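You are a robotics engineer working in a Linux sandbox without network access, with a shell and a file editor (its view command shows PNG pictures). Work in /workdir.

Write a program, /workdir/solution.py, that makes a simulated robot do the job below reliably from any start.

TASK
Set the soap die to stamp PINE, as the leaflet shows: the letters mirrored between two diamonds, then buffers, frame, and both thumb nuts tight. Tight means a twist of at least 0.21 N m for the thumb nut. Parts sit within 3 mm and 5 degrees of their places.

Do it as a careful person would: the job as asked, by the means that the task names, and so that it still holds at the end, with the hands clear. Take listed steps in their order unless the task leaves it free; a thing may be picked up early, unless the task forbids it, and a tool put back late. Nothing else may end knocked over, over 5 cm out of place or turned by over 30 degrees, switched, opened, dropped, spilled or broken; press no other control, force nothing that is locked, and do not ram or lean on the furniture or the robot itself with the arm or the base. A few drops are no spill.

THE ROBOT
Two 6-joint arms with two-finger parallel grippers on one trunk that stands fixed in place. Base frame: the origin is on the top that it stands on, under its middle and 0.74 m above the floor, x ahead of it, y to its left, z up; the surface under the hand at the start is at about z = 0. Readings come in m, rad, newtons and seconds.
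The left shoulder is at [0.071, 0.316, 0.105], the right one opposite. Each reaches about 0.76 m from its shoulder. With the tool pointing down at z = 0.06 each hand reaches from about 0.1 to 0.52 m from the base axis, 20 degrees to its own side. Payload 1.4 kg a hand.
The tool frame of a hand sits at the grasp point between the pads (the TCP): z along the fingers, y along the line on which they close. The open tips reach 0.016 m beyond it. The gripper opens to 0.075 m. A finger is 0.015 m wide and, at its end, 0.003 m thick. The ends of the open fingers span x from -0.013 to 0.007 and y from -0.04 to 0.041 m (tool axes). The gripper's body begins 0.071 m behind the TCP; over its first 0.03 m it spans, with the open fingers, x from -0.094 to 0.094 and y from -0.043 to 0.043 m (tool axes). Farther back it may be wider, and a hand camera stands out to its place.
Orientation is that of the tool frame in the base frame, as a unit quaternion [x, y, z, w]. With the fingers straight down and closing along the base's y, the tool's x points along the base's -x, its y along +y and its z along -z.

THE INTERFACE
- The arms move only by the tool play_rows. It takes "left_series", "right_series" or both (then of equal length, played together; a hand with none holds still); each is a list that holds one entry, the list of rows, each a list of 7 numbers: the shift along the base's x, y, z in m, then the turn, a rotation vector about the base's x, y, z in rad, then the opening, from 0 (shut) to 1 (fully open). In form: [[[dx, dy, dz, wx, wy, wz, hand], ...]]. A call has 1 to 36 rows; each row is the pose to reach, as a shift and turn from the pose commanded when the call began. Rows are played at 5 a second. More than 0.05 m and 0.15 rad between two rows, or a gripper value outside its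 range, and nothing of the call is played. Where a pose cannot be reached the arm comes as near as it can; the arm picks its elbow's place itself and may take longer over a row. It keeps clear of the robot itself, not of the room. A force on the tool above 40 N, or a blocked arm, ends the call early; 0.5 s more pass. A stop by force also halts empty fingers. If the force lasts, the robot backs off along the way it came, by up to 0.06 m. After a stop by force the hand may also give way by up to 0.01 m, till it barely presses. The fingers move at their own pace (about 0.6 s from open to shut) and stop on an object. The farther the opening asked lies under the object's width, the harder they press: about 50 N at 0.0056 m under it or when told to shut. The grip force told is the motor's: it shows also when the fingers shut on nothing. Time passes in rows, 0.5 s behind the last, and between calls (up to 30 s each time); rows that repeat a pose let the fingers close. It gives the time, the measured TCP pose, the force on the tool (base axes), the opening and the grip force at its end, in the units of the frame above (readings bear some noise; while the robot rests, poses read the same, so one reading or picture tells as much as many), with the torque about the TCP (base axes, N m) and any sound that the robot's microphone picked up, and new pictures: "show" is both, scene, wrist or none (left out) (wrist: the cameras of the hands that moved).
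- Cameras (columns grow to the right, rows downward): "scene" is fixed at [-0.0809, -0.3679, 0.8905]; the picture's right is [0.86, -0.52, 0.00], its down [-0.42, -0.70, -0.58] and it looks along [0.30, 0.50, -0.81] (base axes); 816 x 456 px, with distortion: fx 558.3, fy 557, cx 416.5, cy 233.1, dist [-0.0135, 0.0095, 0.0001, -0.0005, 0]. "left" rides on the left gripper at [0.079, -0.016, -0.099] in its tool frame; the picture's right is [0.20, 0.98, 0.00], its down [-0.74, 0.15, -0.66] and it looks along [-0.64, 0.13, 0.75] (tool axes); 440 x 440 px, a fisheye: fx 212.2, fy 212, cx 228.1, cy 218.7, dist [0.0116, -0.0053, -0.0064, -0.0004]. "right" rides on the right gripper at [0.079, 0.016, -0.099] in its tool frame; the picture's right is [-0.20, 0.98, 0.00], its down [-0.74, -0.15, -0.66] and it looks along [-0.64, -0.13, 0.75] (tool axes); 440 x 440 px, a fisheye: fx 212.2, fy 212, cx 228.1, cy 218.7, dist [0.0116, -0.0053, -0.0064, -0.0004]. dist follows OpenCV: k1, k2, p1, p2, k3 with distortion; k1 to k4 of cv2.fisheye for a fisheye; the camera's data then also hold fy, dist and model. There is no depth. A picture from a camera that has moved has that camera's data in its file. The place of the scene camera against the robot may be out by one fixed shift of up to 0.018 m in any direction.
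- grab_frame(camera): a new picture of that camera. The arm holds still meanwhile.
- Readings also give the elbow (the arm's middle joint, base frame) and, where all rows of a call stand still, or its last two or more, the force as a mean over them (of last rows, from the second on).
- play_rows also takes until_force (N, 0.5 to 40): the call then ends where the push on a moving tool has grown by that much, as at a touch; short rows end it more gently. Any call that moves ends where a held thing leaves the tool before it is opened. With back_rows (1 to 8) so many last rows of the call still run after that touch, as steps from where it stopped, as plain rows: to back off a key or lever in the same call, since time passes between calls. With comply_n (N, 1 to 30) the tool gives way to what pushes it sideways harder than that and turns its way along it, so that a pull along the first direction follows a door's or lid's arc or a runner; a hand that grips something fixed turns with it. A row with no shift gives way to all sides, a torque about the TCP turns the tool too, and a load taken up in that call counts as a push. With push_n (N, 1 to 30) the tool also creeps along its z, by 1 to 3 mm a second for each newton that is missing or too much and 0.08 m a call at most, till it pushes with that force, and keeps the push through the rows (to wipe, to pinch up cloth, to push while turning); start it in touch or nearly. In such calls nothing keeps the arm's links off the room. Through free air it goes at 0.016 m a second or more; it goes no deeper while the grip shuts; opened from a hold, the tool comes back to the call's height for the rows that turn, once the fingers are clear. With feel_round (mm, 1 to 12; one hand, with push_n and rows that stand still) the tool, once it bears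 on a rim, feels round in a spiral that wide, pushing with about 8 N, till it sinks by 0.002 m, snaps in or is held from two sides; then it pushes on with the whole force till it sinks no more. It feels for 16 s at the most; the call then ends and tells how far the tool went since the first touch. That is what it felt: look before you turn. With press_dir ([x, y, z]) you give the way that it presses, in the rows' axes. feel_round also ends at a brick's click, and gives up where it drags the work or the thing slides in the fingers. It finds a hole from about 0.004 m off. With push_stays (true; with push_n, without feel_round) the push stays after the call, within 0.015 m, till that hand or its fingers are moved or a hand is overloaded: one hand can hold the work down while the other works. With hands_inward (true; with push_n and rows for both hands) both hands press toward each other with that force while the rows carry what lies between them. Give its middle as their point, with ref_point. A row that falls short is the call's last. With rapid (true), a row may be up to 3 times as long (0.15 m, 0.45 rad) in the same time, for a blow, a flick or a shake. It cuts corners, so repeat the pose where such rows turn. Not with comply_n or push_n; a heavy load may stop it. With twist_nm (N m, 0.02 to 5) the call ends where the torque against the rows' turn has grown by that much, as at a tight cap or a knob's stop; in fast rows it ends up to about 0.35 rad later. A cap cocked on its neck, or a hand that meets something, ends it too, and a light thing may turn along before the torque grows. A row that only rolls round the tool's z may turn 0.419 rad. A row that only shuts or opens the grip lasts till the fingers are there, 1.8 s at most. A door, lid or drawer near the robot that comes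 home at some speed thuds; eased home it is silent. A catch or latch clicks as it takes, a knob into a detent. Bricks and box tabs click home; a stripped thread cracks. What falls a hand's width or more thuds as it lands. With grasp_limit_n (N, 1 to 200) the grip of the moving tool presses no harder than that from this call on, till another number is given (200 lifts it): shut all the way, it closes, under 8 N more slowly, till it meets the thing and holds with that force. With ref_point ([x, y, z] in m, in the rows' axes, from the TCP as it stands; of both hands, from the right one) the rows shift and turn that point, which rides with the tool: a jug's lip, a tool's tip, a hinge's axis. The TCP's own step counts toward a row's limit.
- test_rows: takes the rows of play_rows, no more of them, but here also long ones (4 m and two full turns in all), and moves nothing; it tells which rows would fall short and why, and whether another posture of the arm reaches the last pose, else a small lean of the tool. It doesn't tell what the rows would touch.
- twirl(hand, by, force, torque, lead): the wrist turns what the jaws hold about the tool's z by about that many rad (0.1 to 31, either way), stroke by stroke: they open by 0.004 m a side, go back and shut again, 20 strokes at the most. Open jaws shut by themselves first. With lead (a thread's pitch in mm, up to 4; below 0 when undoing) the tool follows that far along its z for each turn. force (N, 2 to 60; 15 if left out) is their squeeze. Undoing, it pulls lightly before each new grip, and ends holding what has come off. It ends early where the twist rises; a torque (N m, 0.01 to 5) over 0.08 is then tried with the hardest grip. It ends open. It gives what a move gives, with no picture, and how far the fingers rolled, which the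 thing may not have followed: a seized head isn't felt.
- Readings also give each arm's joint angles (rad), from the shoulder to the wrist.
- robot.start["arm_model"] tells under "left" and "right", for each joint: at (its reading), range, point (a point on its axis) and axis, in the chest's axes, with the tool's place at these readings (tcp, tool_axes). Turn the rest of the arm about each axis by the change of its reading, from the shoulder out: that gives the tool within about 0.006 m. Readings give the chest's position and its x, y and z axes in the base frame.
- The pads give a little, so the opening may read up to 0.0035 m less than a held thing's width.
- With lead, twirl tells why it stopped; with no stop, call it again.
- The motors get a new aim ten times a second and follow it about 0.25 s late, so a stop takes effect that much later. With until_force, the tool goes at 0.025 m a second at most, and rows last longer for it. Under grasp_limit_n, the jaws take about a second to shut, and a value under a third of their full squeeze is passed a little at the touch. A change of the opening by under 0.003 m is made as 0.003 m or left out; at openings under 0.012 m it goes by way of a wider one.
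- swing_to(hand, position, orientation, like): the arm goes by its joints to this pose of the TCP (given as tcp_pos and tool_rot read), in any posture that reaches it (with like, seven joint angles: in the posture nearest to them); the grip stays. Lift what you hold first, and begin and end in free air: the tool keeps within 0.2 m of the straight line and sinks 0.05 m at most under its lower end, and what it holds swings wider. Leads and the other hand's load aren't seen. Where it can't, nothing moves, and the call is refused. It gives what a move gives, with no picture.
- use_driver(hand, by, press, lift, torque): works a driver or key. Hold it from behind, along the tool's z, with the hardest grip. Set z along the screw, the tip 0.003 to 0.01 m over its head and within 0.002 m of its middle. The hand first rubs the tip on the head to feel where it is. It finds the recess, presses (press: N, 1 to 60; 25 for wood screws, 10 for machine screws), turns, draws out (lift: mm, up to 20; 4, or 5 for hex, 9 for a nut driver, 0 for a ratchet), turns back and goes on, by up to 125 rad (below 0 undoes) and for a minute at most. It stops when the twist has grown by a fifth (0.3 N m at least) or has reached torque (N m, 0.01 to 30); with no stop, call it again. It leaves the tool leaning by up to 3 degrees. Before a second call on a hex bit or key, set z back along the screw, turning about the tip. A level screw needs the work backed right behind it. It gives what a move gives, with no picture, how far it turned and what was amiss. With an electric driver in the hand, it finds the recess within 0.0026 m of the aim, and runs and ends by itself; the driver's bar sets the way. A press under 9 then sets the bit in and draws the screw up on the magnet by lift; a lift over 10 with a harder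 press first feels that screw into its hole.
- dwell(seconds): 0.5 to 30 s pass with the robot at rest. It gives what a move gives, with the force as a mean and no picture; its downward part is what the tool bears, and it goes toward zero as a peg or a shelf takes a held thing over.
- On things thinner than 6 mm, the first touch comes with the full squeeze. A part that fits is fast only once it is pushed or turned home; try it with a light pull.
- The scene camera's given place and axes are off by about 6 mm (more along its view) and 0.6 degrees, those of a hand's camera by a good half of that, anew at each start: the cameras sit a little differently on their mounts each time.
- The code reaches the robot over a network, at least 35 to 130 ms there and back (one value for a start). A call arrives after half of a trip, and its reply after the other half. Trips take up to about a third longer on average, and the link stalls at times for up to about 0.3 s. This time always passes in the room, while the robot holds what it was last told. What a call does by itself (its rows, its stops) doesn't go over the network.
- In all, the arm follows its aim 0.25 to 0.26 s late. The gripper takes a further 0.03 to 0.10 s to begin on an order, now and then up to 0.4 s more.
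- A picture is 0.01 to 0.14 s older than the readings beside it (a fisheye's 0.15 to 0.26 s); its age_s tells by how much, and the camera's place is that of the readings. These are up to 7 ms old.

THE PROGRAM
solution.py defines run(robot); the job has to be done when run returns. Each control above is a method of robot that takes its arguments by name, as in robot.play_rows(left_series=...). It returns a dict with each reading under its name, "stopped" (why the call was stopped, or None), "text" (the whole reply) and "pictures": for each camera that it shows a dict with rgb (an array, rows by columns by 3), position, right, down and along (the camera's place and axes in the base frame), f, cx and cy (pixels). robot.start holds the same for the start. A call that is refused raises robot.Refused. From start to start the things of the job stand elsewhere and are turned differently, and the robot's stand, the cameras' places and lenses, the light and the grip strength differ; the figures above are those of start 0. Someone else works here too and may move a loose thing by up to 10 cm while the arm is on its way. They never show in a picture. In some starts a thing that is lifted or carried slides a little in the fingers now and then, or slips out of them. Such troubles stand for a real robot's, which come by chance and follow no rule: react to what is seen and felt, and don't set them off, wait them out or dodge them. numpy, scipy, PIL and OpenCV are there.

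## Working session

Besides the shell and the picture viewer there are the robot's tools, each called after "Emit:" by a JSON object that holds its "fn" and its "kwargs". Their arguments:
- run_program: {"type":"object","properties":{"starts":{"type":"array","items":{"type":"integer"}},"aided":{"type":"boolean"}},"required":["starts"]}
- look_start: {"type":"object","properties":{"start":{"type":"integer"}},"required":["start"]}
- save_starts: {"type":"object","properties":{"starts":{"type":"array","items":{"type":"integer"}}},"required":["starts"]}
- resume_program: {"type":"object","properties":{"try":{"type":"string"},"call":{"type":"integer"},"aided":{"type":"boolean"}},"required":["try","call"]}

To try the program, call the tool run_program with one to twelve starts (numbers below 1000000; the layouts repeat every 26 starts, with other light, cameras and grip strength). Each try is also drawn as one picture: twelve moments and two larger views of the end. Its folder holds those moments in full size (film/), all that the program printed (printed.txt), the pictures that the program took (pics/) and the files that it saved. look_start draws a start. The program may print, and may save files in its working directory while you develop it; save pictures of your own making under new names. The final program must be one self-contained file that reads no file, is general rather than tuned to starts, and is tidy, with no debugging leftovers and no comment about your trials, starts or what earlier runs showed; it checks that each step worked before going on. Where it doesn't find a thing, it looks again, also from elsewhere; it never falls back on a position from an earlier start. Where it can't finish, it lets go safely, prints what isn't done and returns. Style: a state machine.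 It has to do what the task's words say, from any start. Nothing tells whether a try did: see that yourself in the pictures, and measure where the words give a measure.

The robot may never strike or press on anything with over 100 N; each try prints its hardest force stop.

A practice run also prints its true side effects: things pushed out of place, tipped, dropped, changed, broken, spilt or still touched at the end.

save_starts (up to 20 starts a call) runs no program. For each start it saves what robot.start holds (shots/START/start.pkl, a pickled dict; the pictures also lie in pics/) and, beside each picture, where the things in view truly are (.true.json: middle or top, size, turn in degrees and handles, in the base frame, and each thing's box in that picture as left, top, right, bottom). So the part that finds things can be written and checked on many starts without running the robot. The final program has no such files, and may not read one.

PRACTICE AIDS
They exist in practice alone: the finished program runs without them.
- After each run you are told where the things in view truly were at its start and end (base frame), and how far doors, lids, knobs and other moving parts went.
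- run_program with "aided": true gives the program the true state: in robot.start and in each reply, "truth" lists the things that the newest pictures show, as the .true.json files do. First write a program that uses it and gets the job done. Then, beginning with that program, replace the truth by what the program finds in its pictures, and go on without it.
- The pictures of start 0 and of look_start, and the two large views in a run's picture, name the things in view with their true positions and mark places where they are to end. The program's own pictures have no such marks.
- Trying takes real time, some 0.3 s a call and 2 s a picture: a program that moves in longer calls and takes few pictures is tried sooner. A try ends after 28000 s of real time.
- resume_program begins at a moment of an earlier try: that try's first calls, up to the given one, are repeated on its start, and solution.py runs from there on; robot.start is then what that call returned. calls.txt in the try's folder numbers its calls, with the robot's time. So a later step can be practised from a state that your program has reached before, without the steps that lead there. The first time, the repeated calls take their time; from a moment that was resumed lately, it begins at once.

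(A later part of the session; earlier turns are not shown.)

```bash
cd /workdir; python3 -c "
from PIL import Image
ims=[Image.open(f'shots/{i}/pics/000_scene.png') for i in range(13,26)]
for k in range(2):
    W=Image.new('RGB',(816*2,456*(3+k)))
    for j in range(6+k): W.paste(ims[k*6+j],((j%2)*816,(j//2)*456))
    W.save(f'tmp/sheet{k}.png')
"
cat > tmp/truths.py <<'E'
import json,pickle
for i in range(26):
    T={}
    for c in ['scene','left','right']:
        for t in json.load(open(f'shots/{i}/pics/000_{c}.true.json'))['things']:
            T[(t['name'],tuple(t['centre']))]=t
    s=pickle.load(open(f'shots/{i}/start.pkl','rb'))
    print('==',i,'L',s['left_tcp_pos'],'R',s['right_tcp_pos'],'cam',s['pictures']['scene']['position'],s['pictures']['scene']['f'], s['pictures']['left']['f'],s['pictures']['right']['f'])
    o=[]
    for (n,c),t in sorted(T.items()):
        if 'block' in n: 
            o.append(f"{n.split()[1] if 'letter' in n else 'D'}:{t['yaw']:.0f}"+(f" TILT{t['tilt']}" if t['tilt'] else ''))
    print('   ',' '.join(o))
    print('   ','; '.join(f"{n[:10]} {c} {t['yaw']:.0f}"+(f" TILT{t['tilt']}" if t['tilt'] else '') for (n,c),t in sorted(T.items()) if 'block' not in n and 'rest' not in n))
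E
python3 tmp/truths.py
```

```text
== 0 L [0.1774, 0.5349, 0.1207] R [0.3964, -0.2959, 0.1241] cam [-0.0809 -0.3679  0.8905] 558.3 212.2 212.2
    D:-69 D:-63 e:-71 h:-70 i:-66 l:-65 n:-64 p:111 t:114
    die frame (0.366, -0.193, 0.017) -81; rubber buf (0.227, -0.092, 0.014) -123; rubber buf (0.256, -0.008, 0.011) 4 TILT38; thumb nut (0.166, -0.186, 0.016) -123; thumb nut (0.196, -0.139, 0.016) -123; type tray (0.303, 0.431, 0.006) -67
== 1 L [0.396, 0.2955, 0.1297] R [0.3832, -0.2215, 0.1261] cam [-0.2953 -0.7164  1.0332] 519.1 212.2 212.2
    D:-104 D:-98 e:-106 h:-105 i:-101 n:-99 p:76 t:79
    die frame (0.237, -0.646, 0.017) -100; rubber buf (0.002, -0.502, 0.014) -65; rubber buf (0.026, -0.553, 0.014) -65; soap die l (0.474, -0.398, 0.133) -101; tall cup (0.57, 0.25, 0.048) -90; thumb nut (0.05, -0.603, 0.016) -65; thumb nut (0.074, -0.654, 0.016) -65; type tray (0.246, 0.007, 0.006) -102
== 2 L [0.3975, 0.2954, 0.1209] R [0.3974, -0.2957, 0.1244] cam [-0.1735 -0.4364  1.4857] 611.3 212.2 212.2
    D:-69 D:-63 e:-71 h:-70 i:-66 l:-65 n:-64 p:111 t:114
    die frame (0.465, -0.567, 0.017) -66; rubber buf (0.175, -0.569, 0.014) -75; rubber buf (0.192, -0.339, 0.006) 7; soap die l (0.622, -0.202, 0.133) -96; tall cup (0.67, 0.3, 0.048) -90; thumb nut (0.189, -0.623, 0.016) -75; thumb nut (0.204, -0.677, 0.016) -75
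== 3 L [0.3973, 0.2956, 0.1234] R [0.1616, -0.5417, 0.1244] cam [ 0.127  -0.9903  0.8019] 457.4 212.2 212.2
    D:-96 D:-90 e:-98 h:-97 i:-93 l:-92 n:-91 p:84 t:87
    die frame (0.375, -0.605, 0.017) -74; peg board (0.236, -0.535, 0.008) -87; rubber buf (0.231, -0.451, 0.014) -87; rubber buf (0.234, -0.507, 0.014) -87; thumb nut (0.237, -0.563, 0.016) -87; thumb nut (0.24, -0.619, 0.016) -87; type tray (0.337, 0.087, 0.006) -94
== 4 L [0.1608, 0.541, 0.1271] R [0.3965, -0.2958, 0.1245] cam [-0.334  -0.3883  0.8134] 611.3 212.2 212.2
    D:-100 D:-94 e:-102 h:-101 i:-97 l:-96 n:-95 p:80 t:83
    die frame (0.415, -0.173, 0.017) -125; rubber buf (0.123, -0.017, 0.014) -111; rubber buf (0.147, -0.076, 0.014) -86; thumb nut (0.151, -0.131, 0.016) -86; thumb nut (0.153, -0.221, 0.012) 15 TILT42; type tray (0.244, 0.463, 0.006) -98
== 5 L [0.3976, 0.2953, 0.1114] R [0.3961, -0.2957, 0.125] cam [-0.2883 -0.3668  0.8215] 611.3 212.2 212.2
    D:-127 D:-121 e:-129 h:-128 i:-124 n:-122 p:53
    die frame (0.447, -0.058, 0.017) -86; herb soap  (0.65, -0.27, 0.018) -82; peg board (0.251, -0.079, 0.008) -74; rubber buf (0.228, 0.002, 0.014) -74; rubber buf (0.243, -0.052, 0.014) -74; soap die l (0.621, 0.112, 0.133) -93; thumb nut (0.259, -0.106, 0.016) -74; thumb nut (0.266, -0.182, 0.016) 110
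== 6 L [0.3975, 0.2951, 0.1258] R [0.397, -0.2956, 0.1244] cam [-0.3145  0.5243  0.8636] 494.2 212.2 212.2
    D:-64 D:-58 e:-66 i:-61 n:-59 p:116
    die frame (0.362, -0.063, 0.017) -91; herb soap  (0.65, -0.27, 0.018) -82; herb soap  (0.69, -0.17, 0.018) -95; peg board (0.248, -0.098, 0.008) -104; rubber buf (0.254, -0.071, 0.014) -104; rubber buf (0.268, -0.016, 0.014) -104; soap die l (0.569, 0.226, 0.133) -79; thumb nut (0.221, -0.127, 0.016) 10; thumb nut (0.228, -0.18, 0.016) -104
== 7 L [0.3979, 0.2957, 0.1209] R [0.3974, -0.2954, 0.1243] cam [-0.0505  0.3312  1.0036] 479.1 212.2 212.2
    D:-62 D:-56 e:-64 h:-63 i:-59 l:-58 n:-57 p:118 t:121
    die frame (0.457, -0.587, 0.017) -105; rubber buf (0.22, -0.555, 0.014) -112; rubber buf (0.225, -0.505, 0.014) -130; soap die l (0.62, -0.167, 0.133) -102; tall cup (0.67, 0.3, 0.048) -90; thumb nut (0.178, -0.659, 0.016) -112; thumb nut (0.18, -0.603, 0.016) 16
== 8 L [0.397, 0.2955, 0.1229] R [0.397, -0.2951, 0.1245] cam [-0.3276 -0.642   0.9763] 562.9 212.2 212.2
    D:-83 D:-77 e:-85 i:-80 l:-79 n:-78 p:97 t:100
    die frame (0.393, -0.58, 0.017) -54; rubber buf (0.066, -0.491, 0.011) 80 TILT36; rubber buf (0.115, -0.566, 0.014) -68; soap die l (0.522, -0.183, 0.133) -94; tall cup (0.62, 0.25, 0.048) -90; thumb nut (0.136, -0.618, 0.016) -68; thumb nut (0.156, -0.69, 0.016) 28
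== 9 L [0.161, 0.5418, 0.1298] R [0.3983, -0.2958, 0.1243] cam [-0.3247 -0.411   0.7551] 611.3 212.2 212.2
    D:-83 D:-77 e:-85 h:-84 i:-80 l:-79 n:-78 p:97 t:100
    die frame (0.345, -0.223, 0.017) -107; rubber buf (0.118, 0.019, 0.014) -52; rubber buf (0.152, -0.026, 0.014) -52; thumb nut (0.179, -0.088, 0.016) -14; thumb nut (0.215, -0.127, 0.017) -160 TILT8; type tray (0.303, 0.458, 0.006) -81
== 10 L [0.3966, 0.2956, 0.1216] R [0.3972, -0.2955, 0.1245] cam [-0.3725  0.756   1.4957] 611.3 212.2 212.2
    D:-69 D:-63 e:-71 h:-70 i:-66 l:-65 n:-64 p:111 t:114
    die frame (0.416, -0.043, 0.017) -95; peg board (0.248, -0.122, 0.008) -126; rubber buf (0.266, -0.125, 0.014) -177; rubber buf (0.298, -0.054, 0.014) -126; thumb nut (0.219, -0.18, 0.016) -164; thumb nut (0.402, -0.24, 0.008) -97; type tray (0.329, 0.422, 0.006) -67
== 11 L [0.398, 0.2959, 0.1106] R [0.397, -0.2954, 0.1244] cam [0.0602 0.2359 1.0965] 480.2 212.2 212.2
    D:-69 D:-63 e:-71 i:-66 n:-64 p:111
    die frame (0.376, -0.108, 0.017) -94; herb soap  (0.65, -0.27, 0.018) -82; herb soap  (0.69, -0.17, 0.018) -95; peg board (0.263, -0.037, 0.008) -91; rubber buf (0.244, -0.01, 0.014) -148; rubber buf (0.264, 0.047, 0.014) -91; soap die l (0.615, 0.258, 0.133) -75; thumb nut (0.245, -0.127, 0.016) -53 TILT4; thumb nut (0.263, -0.065, 0.016) -91
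== 12 L [0.19, 0.6285, 0.114] R [0.3949, -0.296, 0.1257] cam [-0.3622 -0.4708  0.7091] 611.3 212.2 212.2
    D:-114 D:-108 e:-116 h:-115 i:-111 l:-110 n:-109 p:66 t:69
    die frame (0.403, -0.204, 0.017) -104; rubber buf (0.115, 0.024, 0.014) -66; rubber buf (0.137, -0.027, 0.014) -66; thumb nut (0.16, -0.079, 0.016) -66; thumb nut (0.182, -0.13, 0.016) -66; type tray (0.326, 0.449, 0.006) -112
== 13 L [0.3981, 0.2953, 0.1085] R [0.3976, -0.296, 0.1243] cam [-0.192   0.7817  0.8264] 454.8 212.2 212.2
    D:-91 D:-85 e:-93 h:-92 i:-88 n:-86 p:89
    die frame (0.501, 0.013, 0.017) -58; herb soap  (0.65, -0.27, 0.018) -82; rubber buf (0.231, 0.103, 0.014) -89; rubber buf (0.232, 0.047, 0.014) -89; soap die l (0.585, 0.372, 0.133) -96; thumb nut (0.215, -0.069, 0.016) -17 TILT4; thumb nut (0.232, -0.009, 0.016) -89; type tray (0.221, 0.525, 0.006) -89
== 14 L [0.3964, 0.2957, 0.1226] R [0.3927, -0.2954, 0.1262] cam [-0.1595  0.0533  0.9137] 484.2 212.2 212.2
    D:-30 D:-24 e:-32 h:-31 i:-27 n:-25 p:150 t:153
    die frame (0.636, -0.33, 0.017) -51; peg board (0.463, -0.376, 0.008) -12; rubber buf (0.37, -0.349, 0.014) 46; rubber buf (0.421, -0.354, 0.014) -58; tall cup (0.226, 0.509, 0.048) -45; thumb nut (0.491, -0.382, 0.016) -12; thumb nut (0.546, -0.393, 0.016) -12
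== 15 L [0.1901, 0.6284, 0.1181] R [0.3973, -0.2952, 0.1238] cam [-0.1703 -0.4667  0.7546] 579.9 212.2 212.2
    D:-67 D:-61 e:-69 h:-68 i:-64 l:-63 n:-62 p:113 t:116
    die frame (0.405, -0.055, 0.017) -98; rubber buf (0.131, 0.001, 0.014) -115; rubber buf (0.135, -0.064, 0.014) -71; thumb nut (0.154, -0.117, 0.016) -71; thumb nut (0.196, -0.178, 0.016) 22; type tray (0.315, 0.433, 0.006) -65
== 16 L [0.3976, 0.2957, 0.1229] R [0.3971, -0.2961, 0.1242] cam [-0.0912 -0.8238  0.9106] 546.1 212.2 212.2
    D:-57 D:-51 e:-59 h:-58 i:-54 l:-53 n:-52 p:123 t:126
    die frame (0.4, -0.574, 0.017) -93; rubber buf (0.228, -0.496, 0.014) -113; rubber buf (0.25, -0.444, 0.014) -113; soap die l (0.582, -0.383, 0.133) -88; tall cup (0.67, 0.3, 0.048) -90; thumb nut (0.185, -0.599, 0.016) -113; thumb nut (0.207, -0.548, 0.016) -113
== 17 L [0.397, 0.2954, 0.1278] R [0.3962, -0.2955, 0.1244] cam [-0.2514 -0.9051  0.7277] 553.4 212.2 212.2
    D:-59 D:-53 e:-61 h:-60 i:-56 l:-55 n:-54 p:121 t:124
    die frame (0.369, -0.579, 0.017) -92; rubber buf (0.259, -0.582, 0.014) -110; rubber buf (0.278, -0.53, 0.014) -110; soap die l (0.567, -0.294, 0.133) -102; tall cup (0.67, 0.3, 0.048) -90; thumb nut (0.221, -0.709, 0.016) -120; thumb nut (0.239, -0.635, 0.016) -110
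== 18 L [0.3965, 0.2953, 0.1143] R [0.3978, -0.2953, 0.1241] cam [-0.2915 -1.0166  0.9986] 611.3 212.2 212.2
    D:-90 D:-84 e:-92 h:-91 i:-87 l:-86 n:-85 p:90 t:93
    die frame (0.307, -0.511, 0.017) -81; rubber buf (0.162, -0.376, 0.014) -10; rubber buf (0.167, -0.457, 0.014) -75; thumb nut (0.181, -0.511, 0.016) -75; thumb nut (0.208, -0.595, 0.012) 90 TILT45; type tray (0.385, 0.166, 0.006) -88
== 19 L [0.1609, 0.5411, 0.1272] R [0.3955, -0.2957, 0.1289] cam [-0.3023 -0.4521  0.6597] 564.6 212.2 212.2
    D:-63 D:-57 e:-65 h:-64 i:-60 l:-59 n:-58 p:117 t:120
    die frame (0.377, -0.039, 0.017) -96; herb soap  (0.65, -0.27, 0.018) -82; rubber buf (0.225, -0.053, 0.014) -112; rubber buf (0.246, -0.001, 0.014) -112; thumb nut (0.153, -0.184, 0.01) -14 TILT35; thumb nut (0.204, -0.105, 0.016) -112; type tray (0.334, 0.58, 0.006) -61
== 20 L [0.3954, 0.2955, 0.1217] R [0.3968, -0.2952, 0.1248] cam [-0.2918 -1.2205  0.8671] 611.3 212.2 212.2
    D:-86 D:-80 e:-88 h:-87 l:-82 n:-81 p:94 t:97
    die frame (0.338, -0.559, 0.017) -77; rubber buf (0.151, -0.485, 0.014) -73; rubber buf (0.168, -0.539, 0.014) -73; soap die l (0.589, -0.318, 0.133) -89; tall cup (0.67, 0.3, 0.048) -90; thumb nut (0.184, -0.592, 0.016) -73; thumb nut (0.205, -0.678, 0.012) -149 TILT47
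== 21 L [0.3969, 0.2959, 0.1212] R [0.3971, -0.2956, 0.124] cam [-0.302  -1.0339  1.1157] 611.3 212.2 212.2
    D:-63 D:-57 e:-65 h:-64 i:-60 n:-58 p:117 t:120
    die frame (0.326, -0.551, 0.017) -113; rubber buf (0.106, -0.524, 0.014) -104; rubber buf (0.112, -0.565, 0.014) -136; soap die l (0.579, -0.429, 0.133) -94; tall cup (0.62, 0.25, 0.048) -90; thumb nut (0.067, -0.687, 0.016) -104; thumb nut (0.08, -0.633, 0.016) -104
== 22 L [0.3968, 0.2954, 0.1272] R [0.3957, -0.296, 0.1248] cam [-0.1045 -1.0197  1.2448] 611.3 212.2 212.2
    D:-59 D:-53 e:-61 h:-60 i:-56 n:-54 t:124
    die frame (0.432, -0.567, 0.017) -101; peg board (0.207, -0.554, 0.008) -66; rubber buf (0.173, -0.478, 0.014) -66; rubber buf (0.196, -0.529, 0.014) -66; soap die l (0.607, -0.259, 0.133) -89; tall cup (0.67, 0.3, 0.048) -90; thumb nut (0.218, -0.58, 0.016) -66; thumb nut (0.235, -0.644, 0.016) -49 TILT8
== 23 L [0.3976, 0.2959, 0.1212] R [0.1609, -0.5424, 0.1242] cam [-0.028   0.2982  0.9819] 497.6 212.2 212.2
    D:-85 D:-79 e:-87 h:-86 i:-82 l:-81 n:-80 p:95 t:98
    die frame (0.327, -0.559, 0.017) -106; peg board (0.192, -0.446, 0.008) -76; rubber buf (0.156, -0.329, 0.01) 7 TILT90; rubber buf (0.185, -0.419, 0.014) -76; thumb nut (0.199, -0.473, 0.016) -76; thumb nut (0.212, -0.528, 0.016) -76
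== 24 L [0.2023, 0.6231, 0.1177] R [0.398, -0.2954, 0.1243] cam [-0.0645 -0.3468  0.9781] 602.9 212.2 212.2
    D:-72 D:-66 e:-74 h:-73 i:-69 l:-68 n:-67 p:108 t:111
    die frame (0.372, -0.195, 0.017) -101; rubber buf (0.26, -0.119, 0.014) -90; rubber buf (0.26, -0.063, 0.014) -90; thumb nut (0.182, -0.157, 0.008) 77; thumb nut (0.245, -0.211, 0.016) 71; type tray (0.267, 0.445, 0.006) -70
== 25 L [0.3986, 0.296, 0.1176] R [0.3976, -0.2961, 0.1291] cam [-0.167   0.312   1.0004] 511.7 212.2 212.2
    D:-126 D:-120 e:-128 i:-123 l:-122 n:-121 p:54 t:57
    die frame (0.435, -0.559, 0.017) -89; rubber buf (0.192, -0.48, 0.014) -121; rubber buf (0.221, -0.432, 0.014) -121; soap die l (0.571, -0.165, 0.133) -92; tall cup (0.67, 0.3, 0.048) -90; thumb nut (0.134, -0.576, 0.016) -121; thumb nut (0.163, -0.528, 0.016) -121
```

View /workdir/tmp/sheet0.png

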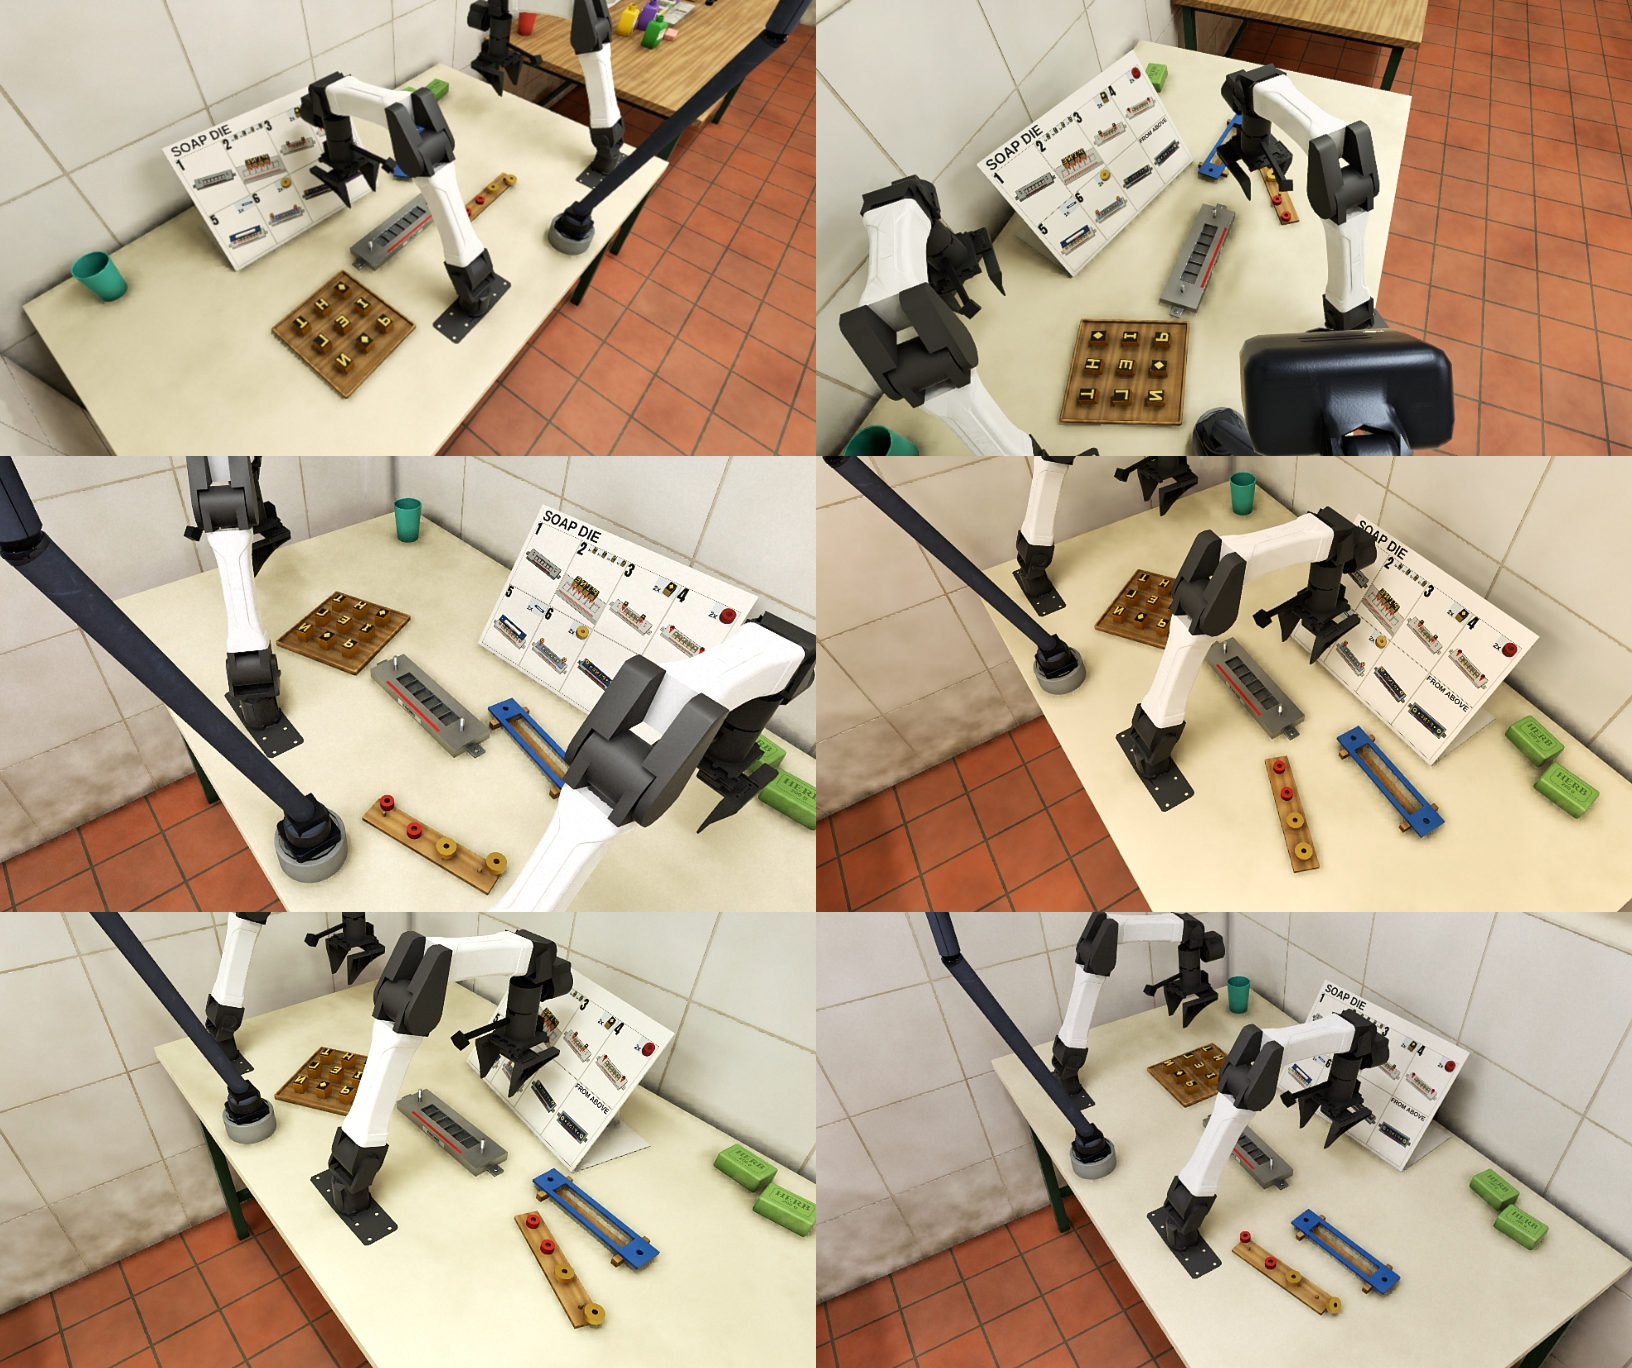

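View /workdir/tmp/sheet1.png

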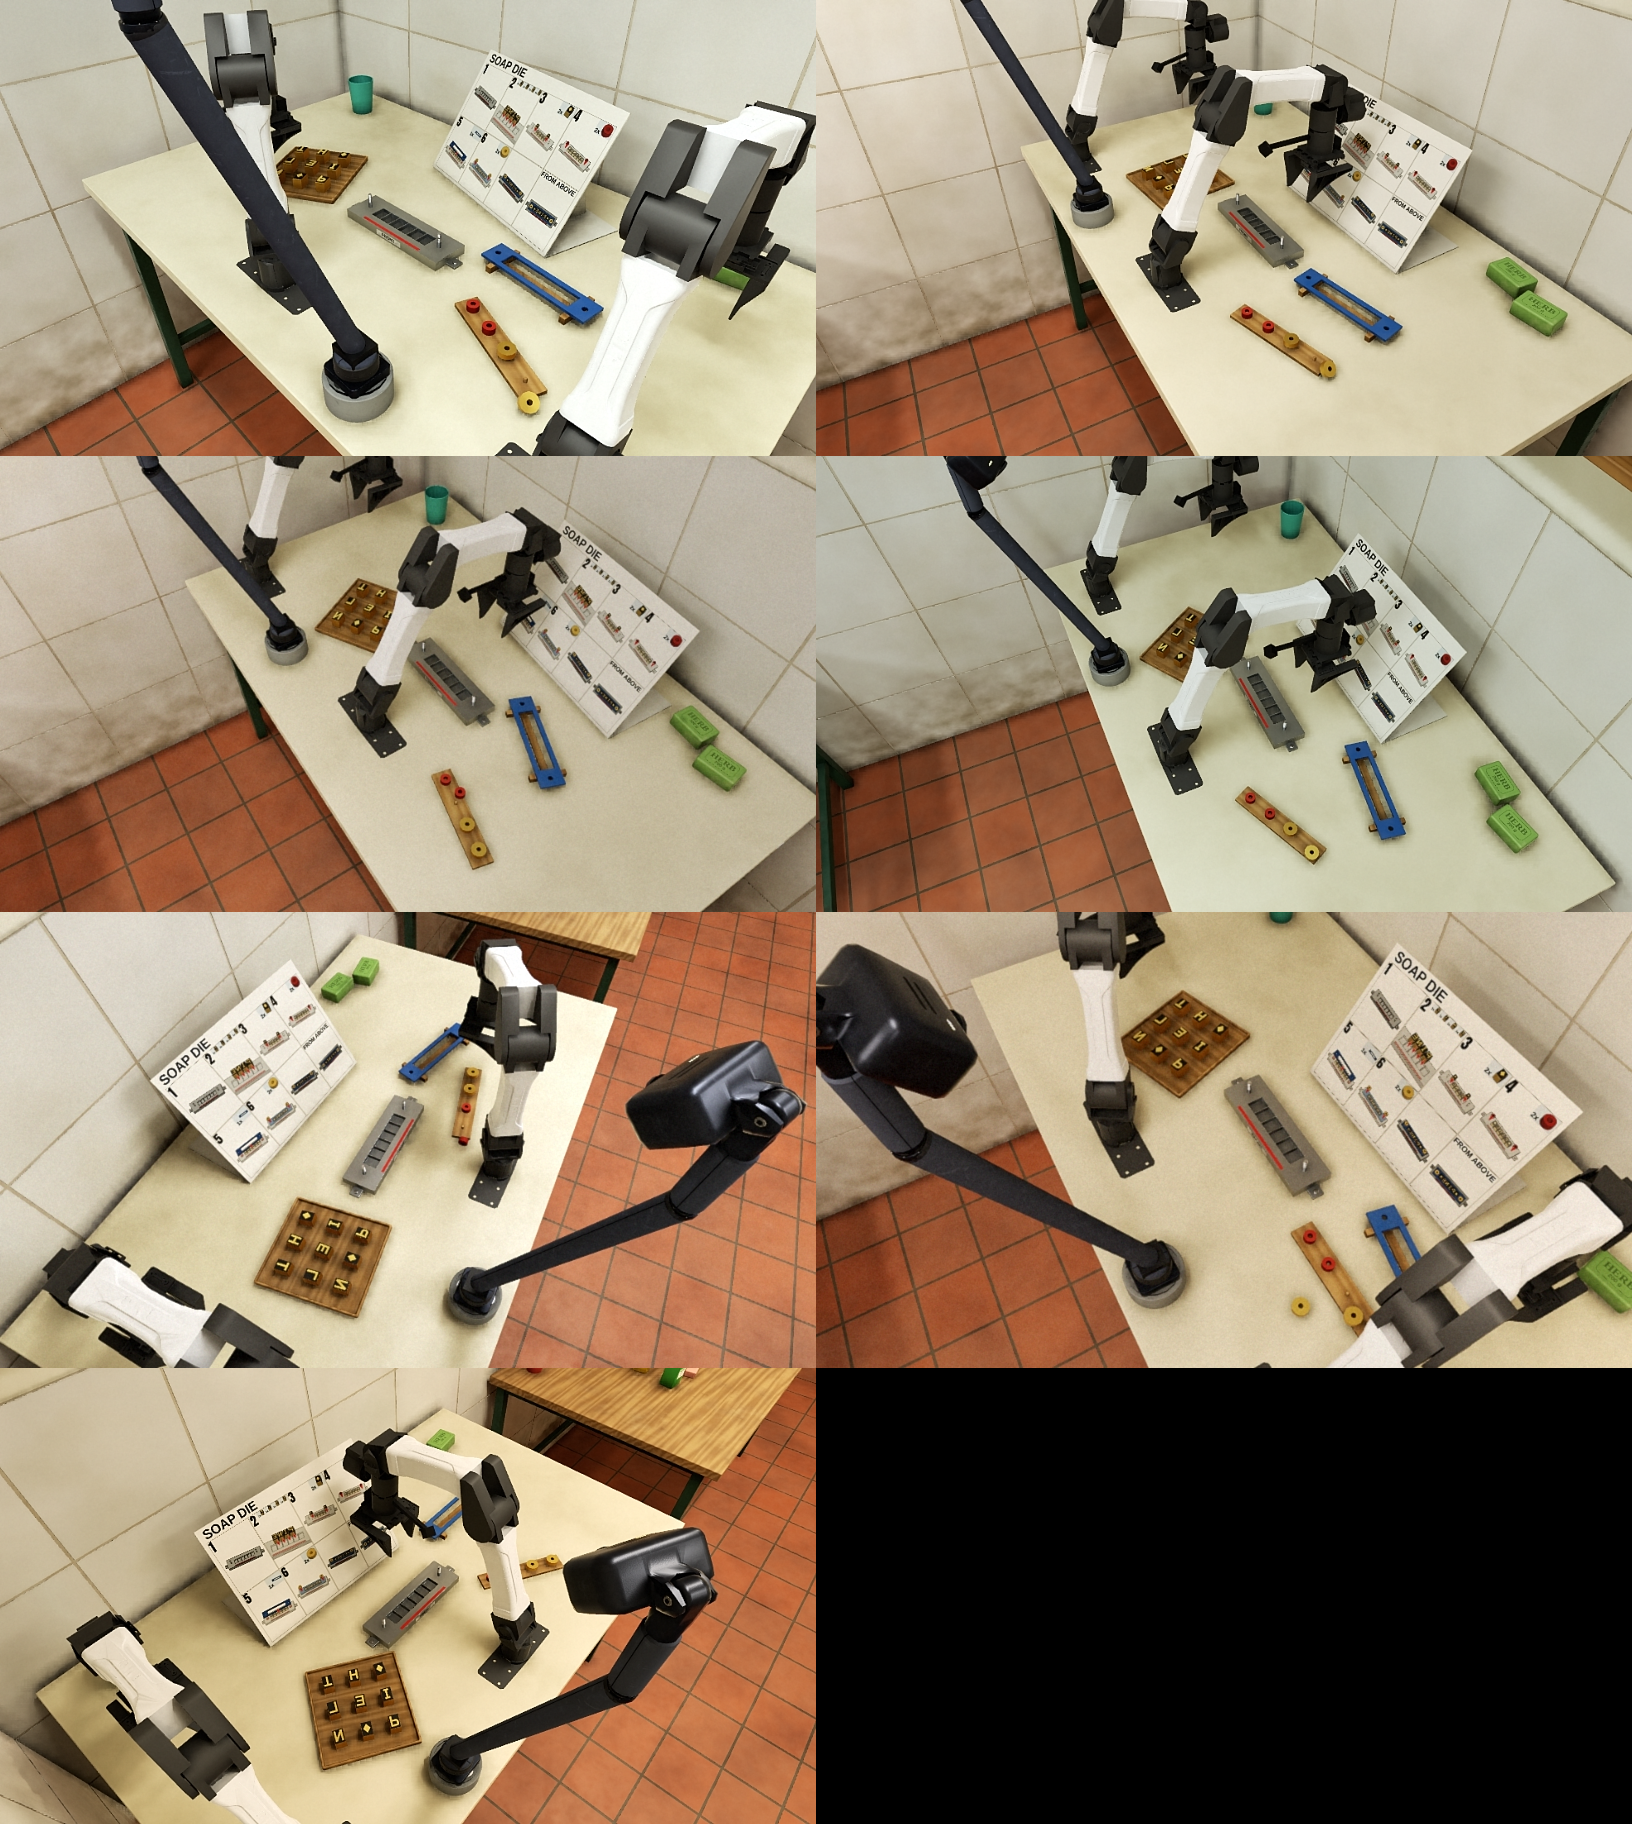

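```bash
cd /workdir
cat > kin.py <<'E'
import numpy as np
from scipy.spatial.transform import Rotation as Rot
class Kin:
    def __init__(s, m, chest):
        ix=[0,1,3,4,5,6]
        s.at=np.array(m['at'])[ix]; s.rng=np.array(m['range'])[ix]
        s.pt=np.array(m['point'])[ix]+chest; s.ax=np.array(m['axis'])[ix]; s.ax/=np.linalg.norm(s.ax,axis=1)[:,None]
        s.T0=np.eye(4); s.T0[:3,:3]=Rot.from_matrix(np.array(m['tool_axes']).T).as_matrix(); s.T0[:3,3]=np.array(m['tcp'])+chest
    def fk(s,q,jac=False):
        T=np.eye(4); A=[];P=[]
        for i in range(6):
            A.append(T[:3,:3]@s.ax[i]); P.append(T[:3,:3]@s.pt[i]+T[:3,3])
            R=Rot.from_rotvec(s.ax[i]*(q[i]-s.at[i])).as_matrix()
            E=np.eye(4); E[:3,:3]=R; E[:3,3]=s.pt[i]-R@s.pt[i]; T=T@E
        T=T@s.T0
        if not jac: return T
        A=np.array(A);P=np.array(P)
        return T,np.vstack([np.cross(A,T[:3,3]-P).T,A.T]),P
    def ik(s,T,q0,it=60):
        q=np.array(q0,float)
        for _ in range(it):
            F,J,_p=s.fk(q,True)
            e=np.r_[T[:3,3]-F[:3,3],Rot.from_matrix(T[:3,:3]@F[:3,:3].T).as_rotvec()]
            if np.abs(e).max()<1e-5: break
            d=np.linalg.solve(J.T@J+1e-4*np.eye(6),J.T@e); d*=min(1,0.4/np.abs(d).max())
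            q=np.clip(q+d,s.rng[:,0],s.rng[:,1])
        return q,np.linalg.norm(e[:3])+0.2*np.linalg.norm(e[3:])
def down(p,yaw,tilt=None):
    T=np.eye(4); T[:3,:3]=Rot.from_euler('z',yaw).as_matrix()@np.diag([-1.,1,-1]); T[:3,3]=p
    if tilt is not None: T[:3,:3]=Rot.from_rotvec(tilt).as_matrix()@T[:3,:3]
    return T
E
python3 -c "
from kin import *
import pickle
s=pickle.load(open('shots/0/start.pkl','rb'))
K=Kin(s['arm_model']['right'],np.array([0,0,.1051]))
for z in (0.02,0.04,0.06,0.08,0.1,0.12,0.15,0.18,0.2,0.25):
  for tl in (0,15,30):
    ok=[r for r in np.arange(0.0,0.75,0.01) if K.ik(down([0.06+r,-0.3,z],0,[0,-np.radians(tl),0]),K.at)[1]<1e-3]
    print(z,tl,(round(min(ok),2),round(max(ok),2)) if ok else None,end=' | ')
  print()
print(K.ik(down([0.36,-0.3,.04],1.0),K.at))
"
```

```text
0.02 0 (np.float64(0.0), np.float64(0.46)) | 0.02 15 (np.float64(0.01), np.float64(0.53)) | 0.02 30 (np.float64(0.06), np.float64(0.59)) | 
0.04 0 (np.float64(0.0), np.float64(0.45)) | 0.04 15 (np.float64(0.01), np.float64(0.52)) | 0.04 30 (np.float64(0.04), np.float64(0.59)) | 
0.06 0 (np.float64(0.01), np.float64(0.44)) | 0.06 15 (np.float64(0.02), np.float64(0.51)) | 0.06 30 (np.float64(0.03), np.float64(0.58)) | 
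0.08 0 (np.float64(0.02), np.float64(0.43)) | 0.08 15 (np.float64(0.03), np.float64(0.5)) | 0.08 30 (np.float64(0.03), np.float64(0.57)) | 
0.1 0 (np.float64(0.04), np.float64(0.41)) | 0.1 15 (np.float64(0.04), np.float64(0.49)) | 0.1 30 (np.float64(0.04), np.float64(0.56)) | 
0.12 0 (np.float64(0.06), np.float64(0.39)) | 0.12 15 (np.float64(0.05), np.float64(0.48)) | 0.12 30 (np.float64(0.04), np.float64(0.55)) | 
0.15 0 (np.float64(0.1), np.float64(0.34)) | 0.15 15 (np.float64(0.07), np.float64(0.46)) | 0.15 30 (np.float64(0.05), np.float64(0.54)) | 
0.18 0 (np.float64(0.21), np.float64(0.24)) | 0.18 15 (np.float64(0.1), np.float64(0.43)) | 0.18 30 (np.float64(0.07), np.float64(0.51)) | 
0.2 0 None | 0.2 15 (np.float64(0.13), np.float64(0.4)) | 0.2 30 (np.float64(0.08), np.float64(0.5)) | 
0.25 0 None | 0.25 15 None | 0.25 30 (np.float64(0.13), np.float64(0.45)) | 
(array([ 0.11386879,  0.25544326,  1.87931062,  1.00687106,  1.57079878,
       -0.88617212]), np.float64(3.714428819884508e-07))
```

Emit:
{"fn": "look_start", "kwargs": {"start": 23}}

```text
time_s: 0.0
left_tcp_pos: [0.3976, 0.2959, 0.1212]
left_tool_rot: [-0.001, 1.0, -0.003, -0.002]
left_ft_force: [-0.8, -0.3, 0.3]
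left_wrist_torque: [0.01, -0.02, -0.03]
left_opening: 0.0749
left_grasp_force: 0.0
left_joint angles: [0.007, 0.433, 0.0, 1.311, 1.401, 1.566, 0.01]
left_elbow: [0.1909, 0.2991, 0.3451]
right_tcp_pos: [0.1609, -0.5424, 0.1242]
right_tool_rot: [0.003, 1.0, -0.007, -0.002]
right_ft_force: [0.1, 0.5, 0.5]
right_wrist_torque: [-0.02, -0.01, -0.01]
right_opening: 0.0749
right_grasp_force: 0.1
right_joint angles: [-1.026, 0.03, 0.0, 1.798, 1.304, 1.581, -1.021]
right_elbow: [0.0751, -0.3239, 0.3689]
chest position: [-0.0, 0.0001, 0.105]
chest axes: [[1.0, 0.0, 0.0], [0.0, 1.0, 0.0], [0.0, 0.0, 1.0]]
pictures: runs/003_start23/pics/000_scene.png, runs/003_start23/pics/000_right.png, runs/003_start23/pics/000_left.png
```

View /workdir/runs/003_start23/pics/000_scene.png

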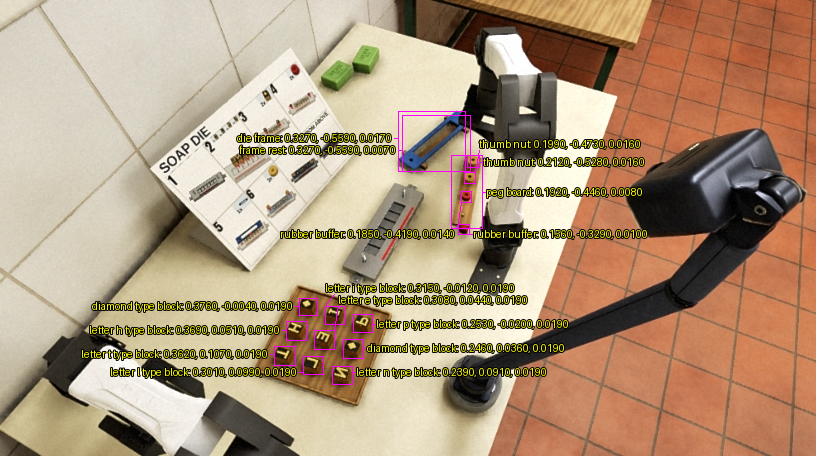

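```bash
cd /workdir; cat > solution.py <<'E'
import numpy as np, pickle, os, sys
from scipy.spatial.transform import Rotation as Rot
LOG=[]
def down(p,yaw,tilt=None):
    T=np.eye(4); T[:3,:3]=Rot.from_euler('z',yaw).as_matrix()@np.diag([-1.,1,-1]); T[:3,3]=p
    if tilt is not None: T[:3,:3]=Rot.from_rotvec(tilt).as_matrix()@T[:3,:3]
    return T
def pose(r,h):
    T=np.eye(4); T[:3,:3]=Rot.from_quat(r[h+'_tool_rot']).as_matrix(); T[:3,3]=r[h+'_tcp_pos']; return T
def run(robot):
    print(os.getcwd(), os.listdir('.'), sys.version, os.cpu_count())
    print([a for a in dir(robot) if not a.startswith('_')])
    cmd={h:pose(robot.start,h) for h in ('left','right')}
    def go(h,T,op=1.0,show='wrist',tag=''):
        d=T[:3,3]-cmd[h][:3,3]; w=Rot.from_matrix(T[:3,:3]@cmd[h][:3,:3].T).as_rotvec()
        n=int(max(np.linalg.norm(d)/0.03,np.linalg.norm(w)/0.13))+1
        rows=[[*(d*k/n),*(w*k/n),op] for k in list(range(1,n+1))+[n,n]]
        r=robot.play_rows(**{h+'_series':[[[float(x) for x in a] for a in rows]]},show=show)
        cmd[h]=T; P=pose(r,h)
        print(tag,'err',np.round((P[:3,3]-T[:3,3])*1e3,1),np.round(np.degrees(Rot.from_matrix(P[:3,:3]@T[:3,:3].T).as_rotvec()),2),r['stopped'],r[h+'_ft_force'],r['time_s'])
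        LOG.append((tag,h,T,r)); return r
    D=np.radians
    r=go('left',down([0.30,0.43,0.13],0),tag='tray0'); print(r['text']); print(r.keys())
    go('left',down([0.30,0.43,0.09],D(23)),tag='tray1')
    go('left',down([0.30,0.43,0.09],D(113)),tag='tray2')
    go('left',down([0.30,0.43,0.06],D(113)),tag='tray3')
    go('left',down([0.30,0.43,0.09],D(20)),tag='tray4')
    go('left',down([0.30,0.43,0.09],D(-67)),tag='tray5')
    go('left',down([0.32,0.18,0.13],0),tag='die0',show='both')
    go('left',down([0.36,0.18,0.09],0),tag='die1')
    go('left',down([0.32,0.25,0.075],0),tag='die2')
    go('left',down([0.32,0.10,0.075],0),tag='die3')
    go('left',down([0.32,0.18,0.11],D(80)),tag='die4')
    go('left',down([0.32,0.18,0.075],D(80)),tag='die5')
    go('left',down([0.32,0.18,0.11],0),tag='die6')
    go('left',down([0.32,0.18,0.11],D(-100)),tag='die7')
    go('left',down([0.32,0.18,0.075],D(-100)),tag='die8')
    go('left',down([0.32,0.18,0.12],0),op=0.3,tag='op3')
    go('left',down([0.32,0.18,0.12],0),op=0.0,tag='op0')
    go('left',down([0.38,0.18,0.2],0,[0,-D(35),0]),tag='leaf')
    go('right',down([0.37,-0.19,0.09],0),tag='fr0')
    go('right',down([0.37,-0.19,0.07],D(90)),tag='fr1')
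    go('right',down([0.24,-0.1,0.1],D(60)),tag='pb0')
    go('right',down([0.25,-0.03,0.06],D(60)),tag='pb1')
    go('right',down([0.19,-0.14,0.06],D(60)),tag='pb2',show='both')
    pickle.dump(LOG,open('log.pkl','wb'))
E
```

```text
(no output)
```

Emit:
{"fn": "run_program", "kwargs": {"starts": [0], "aided": true}}

```text
start 0: the program ran to its end; ended at 55 s after 23 calls; force stops 0; side effects: none; picture: runs/004_start0/film.png
truly, at the start (base frame, m): letter n type block middle [0.224, 0.458, 0.019], turned -64.0 degrees; diamond type block middle [0.246, 0.406, 0.019], turned -69.0 degrees; letter p type block middle [0.268, 0.355, 0.019], turned 111.0 degrees; letter e type block middle [0.303, 0.431, 0.019], turned -71.0 degrees; letter i type block middle [0.325, 0.379, 0.019], turned -66.0 degrees; diamond type block middle [0.382, 0.404, 0.019], turned -63.0 degrees; die frame middle [0.366, -0.193, 0.017], turned -81.0 degrees; rubber buffer middle [0.256, -0.008, 0.011], turned 4.0 degrees; rubber buffer middle [0.227, -0.092, 0.014], turned -123.0 degrees; thumb nut middle [0.196, -0.139, 0.016], turned -123.0 degrees; thumb nut middle [0.166, -0.186, 0.016], turned -123.0 degrees; letter l type block middle [0.281, 0.482, 0.019], turned -65.0 degrees; frame rest middle [0.366, -0.193, 0.007], turned -81.0 degrees; letter t type block middle [0.338, 0.507, 0.019], turned 114.0 degrees; type tray middle [0.303, 0.431, 0.006], turned -67.0 degrees; letter h type block middle [0.36, 0.455, 0.019], turned -70.0 degrees
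truly, at the end (base frame, m): letter n type block middle [0.224, 0.458, 0.019], turned -64.0 degrees; diamond type block middle [0.246, 0.406, 0.019], turned -69.0 degrees; letter p type block middle [0.268, 0.355, 0.019], turned 111.0 degrees; letter e type block middle [0.303, 0.431, 0.019], turned -71.0 degrees; letter i type block middle [0.325, 0.379, 0.019], turned -66.0 degrees; diamond type block middle [0.382, 0.404, 0.019], turned -63.0 degrees; die frame middle [0.366, -0.193, 0.017], turned -81.0 degrees; rubber buffer middle [0.256, -0.008, 0.011], turned 4.0 degrees; rubber buffer middle [0.227, -0.092, 0.014], turned -123.0 degrees; thumb nut middle [0.196, -0.139, 0.016], turned -123.0 degrees; thumb nut middle [0.166, -0.186, 0.016], turned -123.0 degrees; peg board middle [0.212, -0.115, 0.008], turned -123.0 degrees; frame rest middle [0.366, -0.193, 0.007], turned -81.0 degrees; soap die leaflet middle [0.609, 0.071, 0.133], turned -99.0 degrees; type tray middle [0.303, 0.431, 0.006], turned -67.0 degrees; letter h type block middle [0.36, 0.455, 0.019], turned -70.0 degrees
0.003, -0.01]
right_ft_force: [-0.2, -1.3, -1.0]
right_mean force: [0.02, 0.25, -0.07]
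right_wrist_torque: [0.0, 0.0, 0.03]
right_opening: 0.075
right_grasp_force: 0.1
right_joint angles: [0.009, 0.445, 0.0, 1.285, 1.431, 1.564, 0.01]
right_elbow: [0.194, -0.2988, 0.3431]
left joints allow a turn about the tool's z of: [1.571, -2.618]
chest position: [-0.0, 0.0, 0.1051]
chest axes: [[1.0, 0.0, 0.0], [0.0, 1.0, 0.0], [0.0, 0.0, 1.0]]
dict_keys(['stopped', 'text', 'time_s', 'left_tcp_pos', 'left_tool_rot', 'left_ft_force', 'left_mean force', 'left_wrist_torque', 'left_opening', 'left_grasp_force', 'left_joint angles', 'left_elbow', 'right_tcp_pos', 'right_tool_rot', 'right_ft_force', 'right_mean force', 'right_wrist_torque', 'right_opening', 'right_grasp_force', 'right_joint angles', 'right_elbow', "left joints allow a turn about the tool's z of", 'chest position', 'chest axes', 'truth', 'pictures'])
tray1 err [ 2.6 -1.5  5. ] [ 0.34 -0.52 -0.74] None [0.2, -0.2, 0.7] 4.0
tray2 err [ 1.4  0.  -1. ] [-0.38  0.67 -0.67] None [1.9, 1.8, 0.5] 7.6
tray3 err [1.7 0.4 5. ] [ 0.41 -0.41 -0.57] None [-0.2, -0.7, 1.6] 9.0
tray4 err [-0.8  0.6 -1.6] [ 0.04 -0.23  0.51] None [-2.7, -1.3, -1.3] 12.6
tray5 err [ 0.6  1.4 -0.3] [-0.19  0.13  0.51] None [1.6, -0.2, 1.0] 16.0
die0 err [-1.8  0.1 -0.4] [-0.46 -0.57 -0.23] None [-3.1, 3.1, -1.1] 18.8
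die1 err [-4.2 -0.2  1.6] [-0.23 -0.11  0.  ] None [-2.6, 0.4, 0.0] 20.2
die2 err [ 0.5 -1.9 -0.5] [0.11 0.23 0.11] None [1.9, -1.7, 0.9] 21.8
die3 err [-1.9  0.8  0.6] [-0.69 -0.46 -0.23] None [-2.9, 2.8, -0.1] 24.0
die4 err [ 2.1 -1.8 -0.3] [ 0.15 -0.18 -0.71] None [1.3, -0.2, 0.1] 27.2
die5 err [ 0.4 -1.2  3.9] [-0.07 -0.81 -0.71] None [-0.3, -0.1, 0.8] 28.6
die6 err [-1.2  1.2  0.1] [ 0.   -0.23  0.46] None [-2.2, 1.2, -0.9] 31.8
die7 err [ 0.9  0.7 -0.8] [0.19 0.31 0.76] None [0.5, 0.2, -0.2] 35.6
die8 err [0.8 1.  3.5] [-0.2  -0.47  0.51] None [0.2, -0.1, 0.8] 37.0
op3 err [-1.  -0.6 -2.4] [ 0.23  0.23 -0.57] None [1.0, 0.1, -0.7] 40.9
op0 err [-1.  -0.5 -2.4] [ 0.23  0.23 -0.57] None [-0.5, -0.3, -0.4] 42.2
leaf err [ 0.4 -0.7 -1.4] [-0.28  0.7   0.51] None [2.0, 0.2, 1.8] 44.2
fr0 err [ 1.2  2.2 -0.6] [0.23 0.46 0.34] None [2.1, 0.3, 1.3] 46.0
fr1 err [ 1.1 -0.1 -1.8] [-0.08  0.4  -0.4 ] None [2.5, 0.7, 0.6] 49.6
pb0 err [ 0.8 -1.4 -3.4] [-0.13  0.45  0.1 ] None [1.2, 0.8, 0.2] 51.9
pb1 err [-2.7 -5.5  2.1] [0.08 0.31 0.1 ] None [-1.3, -2.6, -0.2] 53.4
pb2 err [-0.7  1.5  1.6] [ 0.08  0.31 -0.1 ] None [1.7, 2.5, 0.6] 55.4
```

```bash
cd /workdir; ls runs/004_start0 runs/004_start0/pics | head -90 | tr '\n' ' '; head -c 1200 runs/004_start0/printed.txt; cat > sheet.py <<'E'
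import sys
from PIL import Image, ImageDraw
def sheet(files,out,cols=3,scale=1.0,crop=None):
    ims=[Image.open(f).convert('RGB') if isinstance(f,str) else Image.fromarray(f) for f in files]
    if crop: ims=[i.crop(crop) for i in ims]
    ims=[i.resize((int(i.width*scale),int(i.height*scale)),Image.LANCZOS) for i in ims]
    w=max(i.width for i in ims);h=max(i.height for i in ims)
    W=Image.new('RGB',(w*cols,h*((len(ims)+cols-1)//cols)))
    for j,i in enumerate(ims):
        W.paste(i,((j%cols)*w,(j//cols)*h))
        ImageDraw.Draw(W).text(((j%cols)*w+3,(j//cols)*h+3),files[j].split('/')[-1] if isinstance(files[j],str) else str(j),fill=(0,255,0))
    W.save(out)
if __name__=='__main__':
    sheet(sys.argv[3:],'tmp/s.png',int(sys.argv[1]),float(sys.argv[2]))
E
python3 sheet.py 4 1 $(ls runs/004_start0/pics/*left.png | head -13 | tail -12)
```

```text
runs/004_start0: calls.txt film film.png log.pkl pics printed.txt solution.py  runs/004_start0/pics: 000_left.json 000_left.png 000_right.json 000_right.png 000_scene.json 000_scene.png 001_left.json 001_left.png 002_left.json 002_left.png 003_left.json 003_left.png 005_left.json 005_left.png 006_left.json 006_left.png 008_left.json 008_left.png 009_left.json 009_left.png 009_scene.json 009_scene.png 010_left.json 010_left.png 011_left.json 011_left.png 012_left.json 012_left.png 014_left.json 014_left.png 015_left.json 015_left.png 016_left.json 016_left.png 018_left.json 018_left.png 019_left.json 019_left.png 021_left.json 021_left.png 022_left.json 022_left.png 024_left.json 024_left.png 025_right.json 025_right.png 026_right.json 026_right.png 028_right.json 028_right.png 029_right.json 029_right.png 030_right.json 030_right.png 030_scene.json 030_scene.png /workdir/runs/004_start0 ['.link', 'solution.py', 'printed.txt',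 'pics'] 3.13.15 (main, Aug  5 2026, 12:25:43) [GCC 15.3.0] 2
['Refused', 'start']
tray0 err [0.6 0.6 0.3] [ 0.11 -0.34 -0.11] None [-2.6, -1.0, -1.9] 2.2
time_s: 2.2
left_tcp_pos: [0.3006, 0.4306, 0.1303]
left_tool_rot: [0.001, 1.0, 0.001, 0.003]
left_ft_force: [-2.6, -1.0, -1.9]
left_mean force: [-3.57, -0.86, -1.54]
left_wrist_torque: [0.01, -0.03, -0.02]
left_opening: 0.075
left_grasp_force: 0.0
left_joint angles: [-0.431, 0.15, 0.0, 1.642, 1.344, 1.571, -0.431]
left_elbow: [0.1139, 0.3251, 0.366]
right_tcp_pos: [0.3964, -0.2957, 0.1241]
right_tool_rot: [0.001, 1.0, 0.003, -0.01]
right_ft_force: [-0.2, -1.3, -1.0]
right_mean force: [0.02, 0.25, -0.07]
right_wrist_torque: [0.0, 0.0, 0.03]
right_opening: 0.075
right_grasp_force: 0.1
right_joint angles: [0.009, 0.445, 0.0, 1.285, 1.431, 1.564, 0.01]
right_elbow: [0.194, -0.2988, 0.3431]
left joints allow a turn about the tool's z of: [1.571, -2.618]
chest position: [-0.0, 0.0, 0.1051]
chest axes: [[1.0, 0.0, 0.0], [0.0, 1.0, 0.0], [0.0, 0.0, 1.0]]
dict_keys(['stopped', 'text', 'time_s', 'left_tcp_pos', 'left_tool_rot', 'left_ft_force', 'left_mean force', 'left_wrist_t
```

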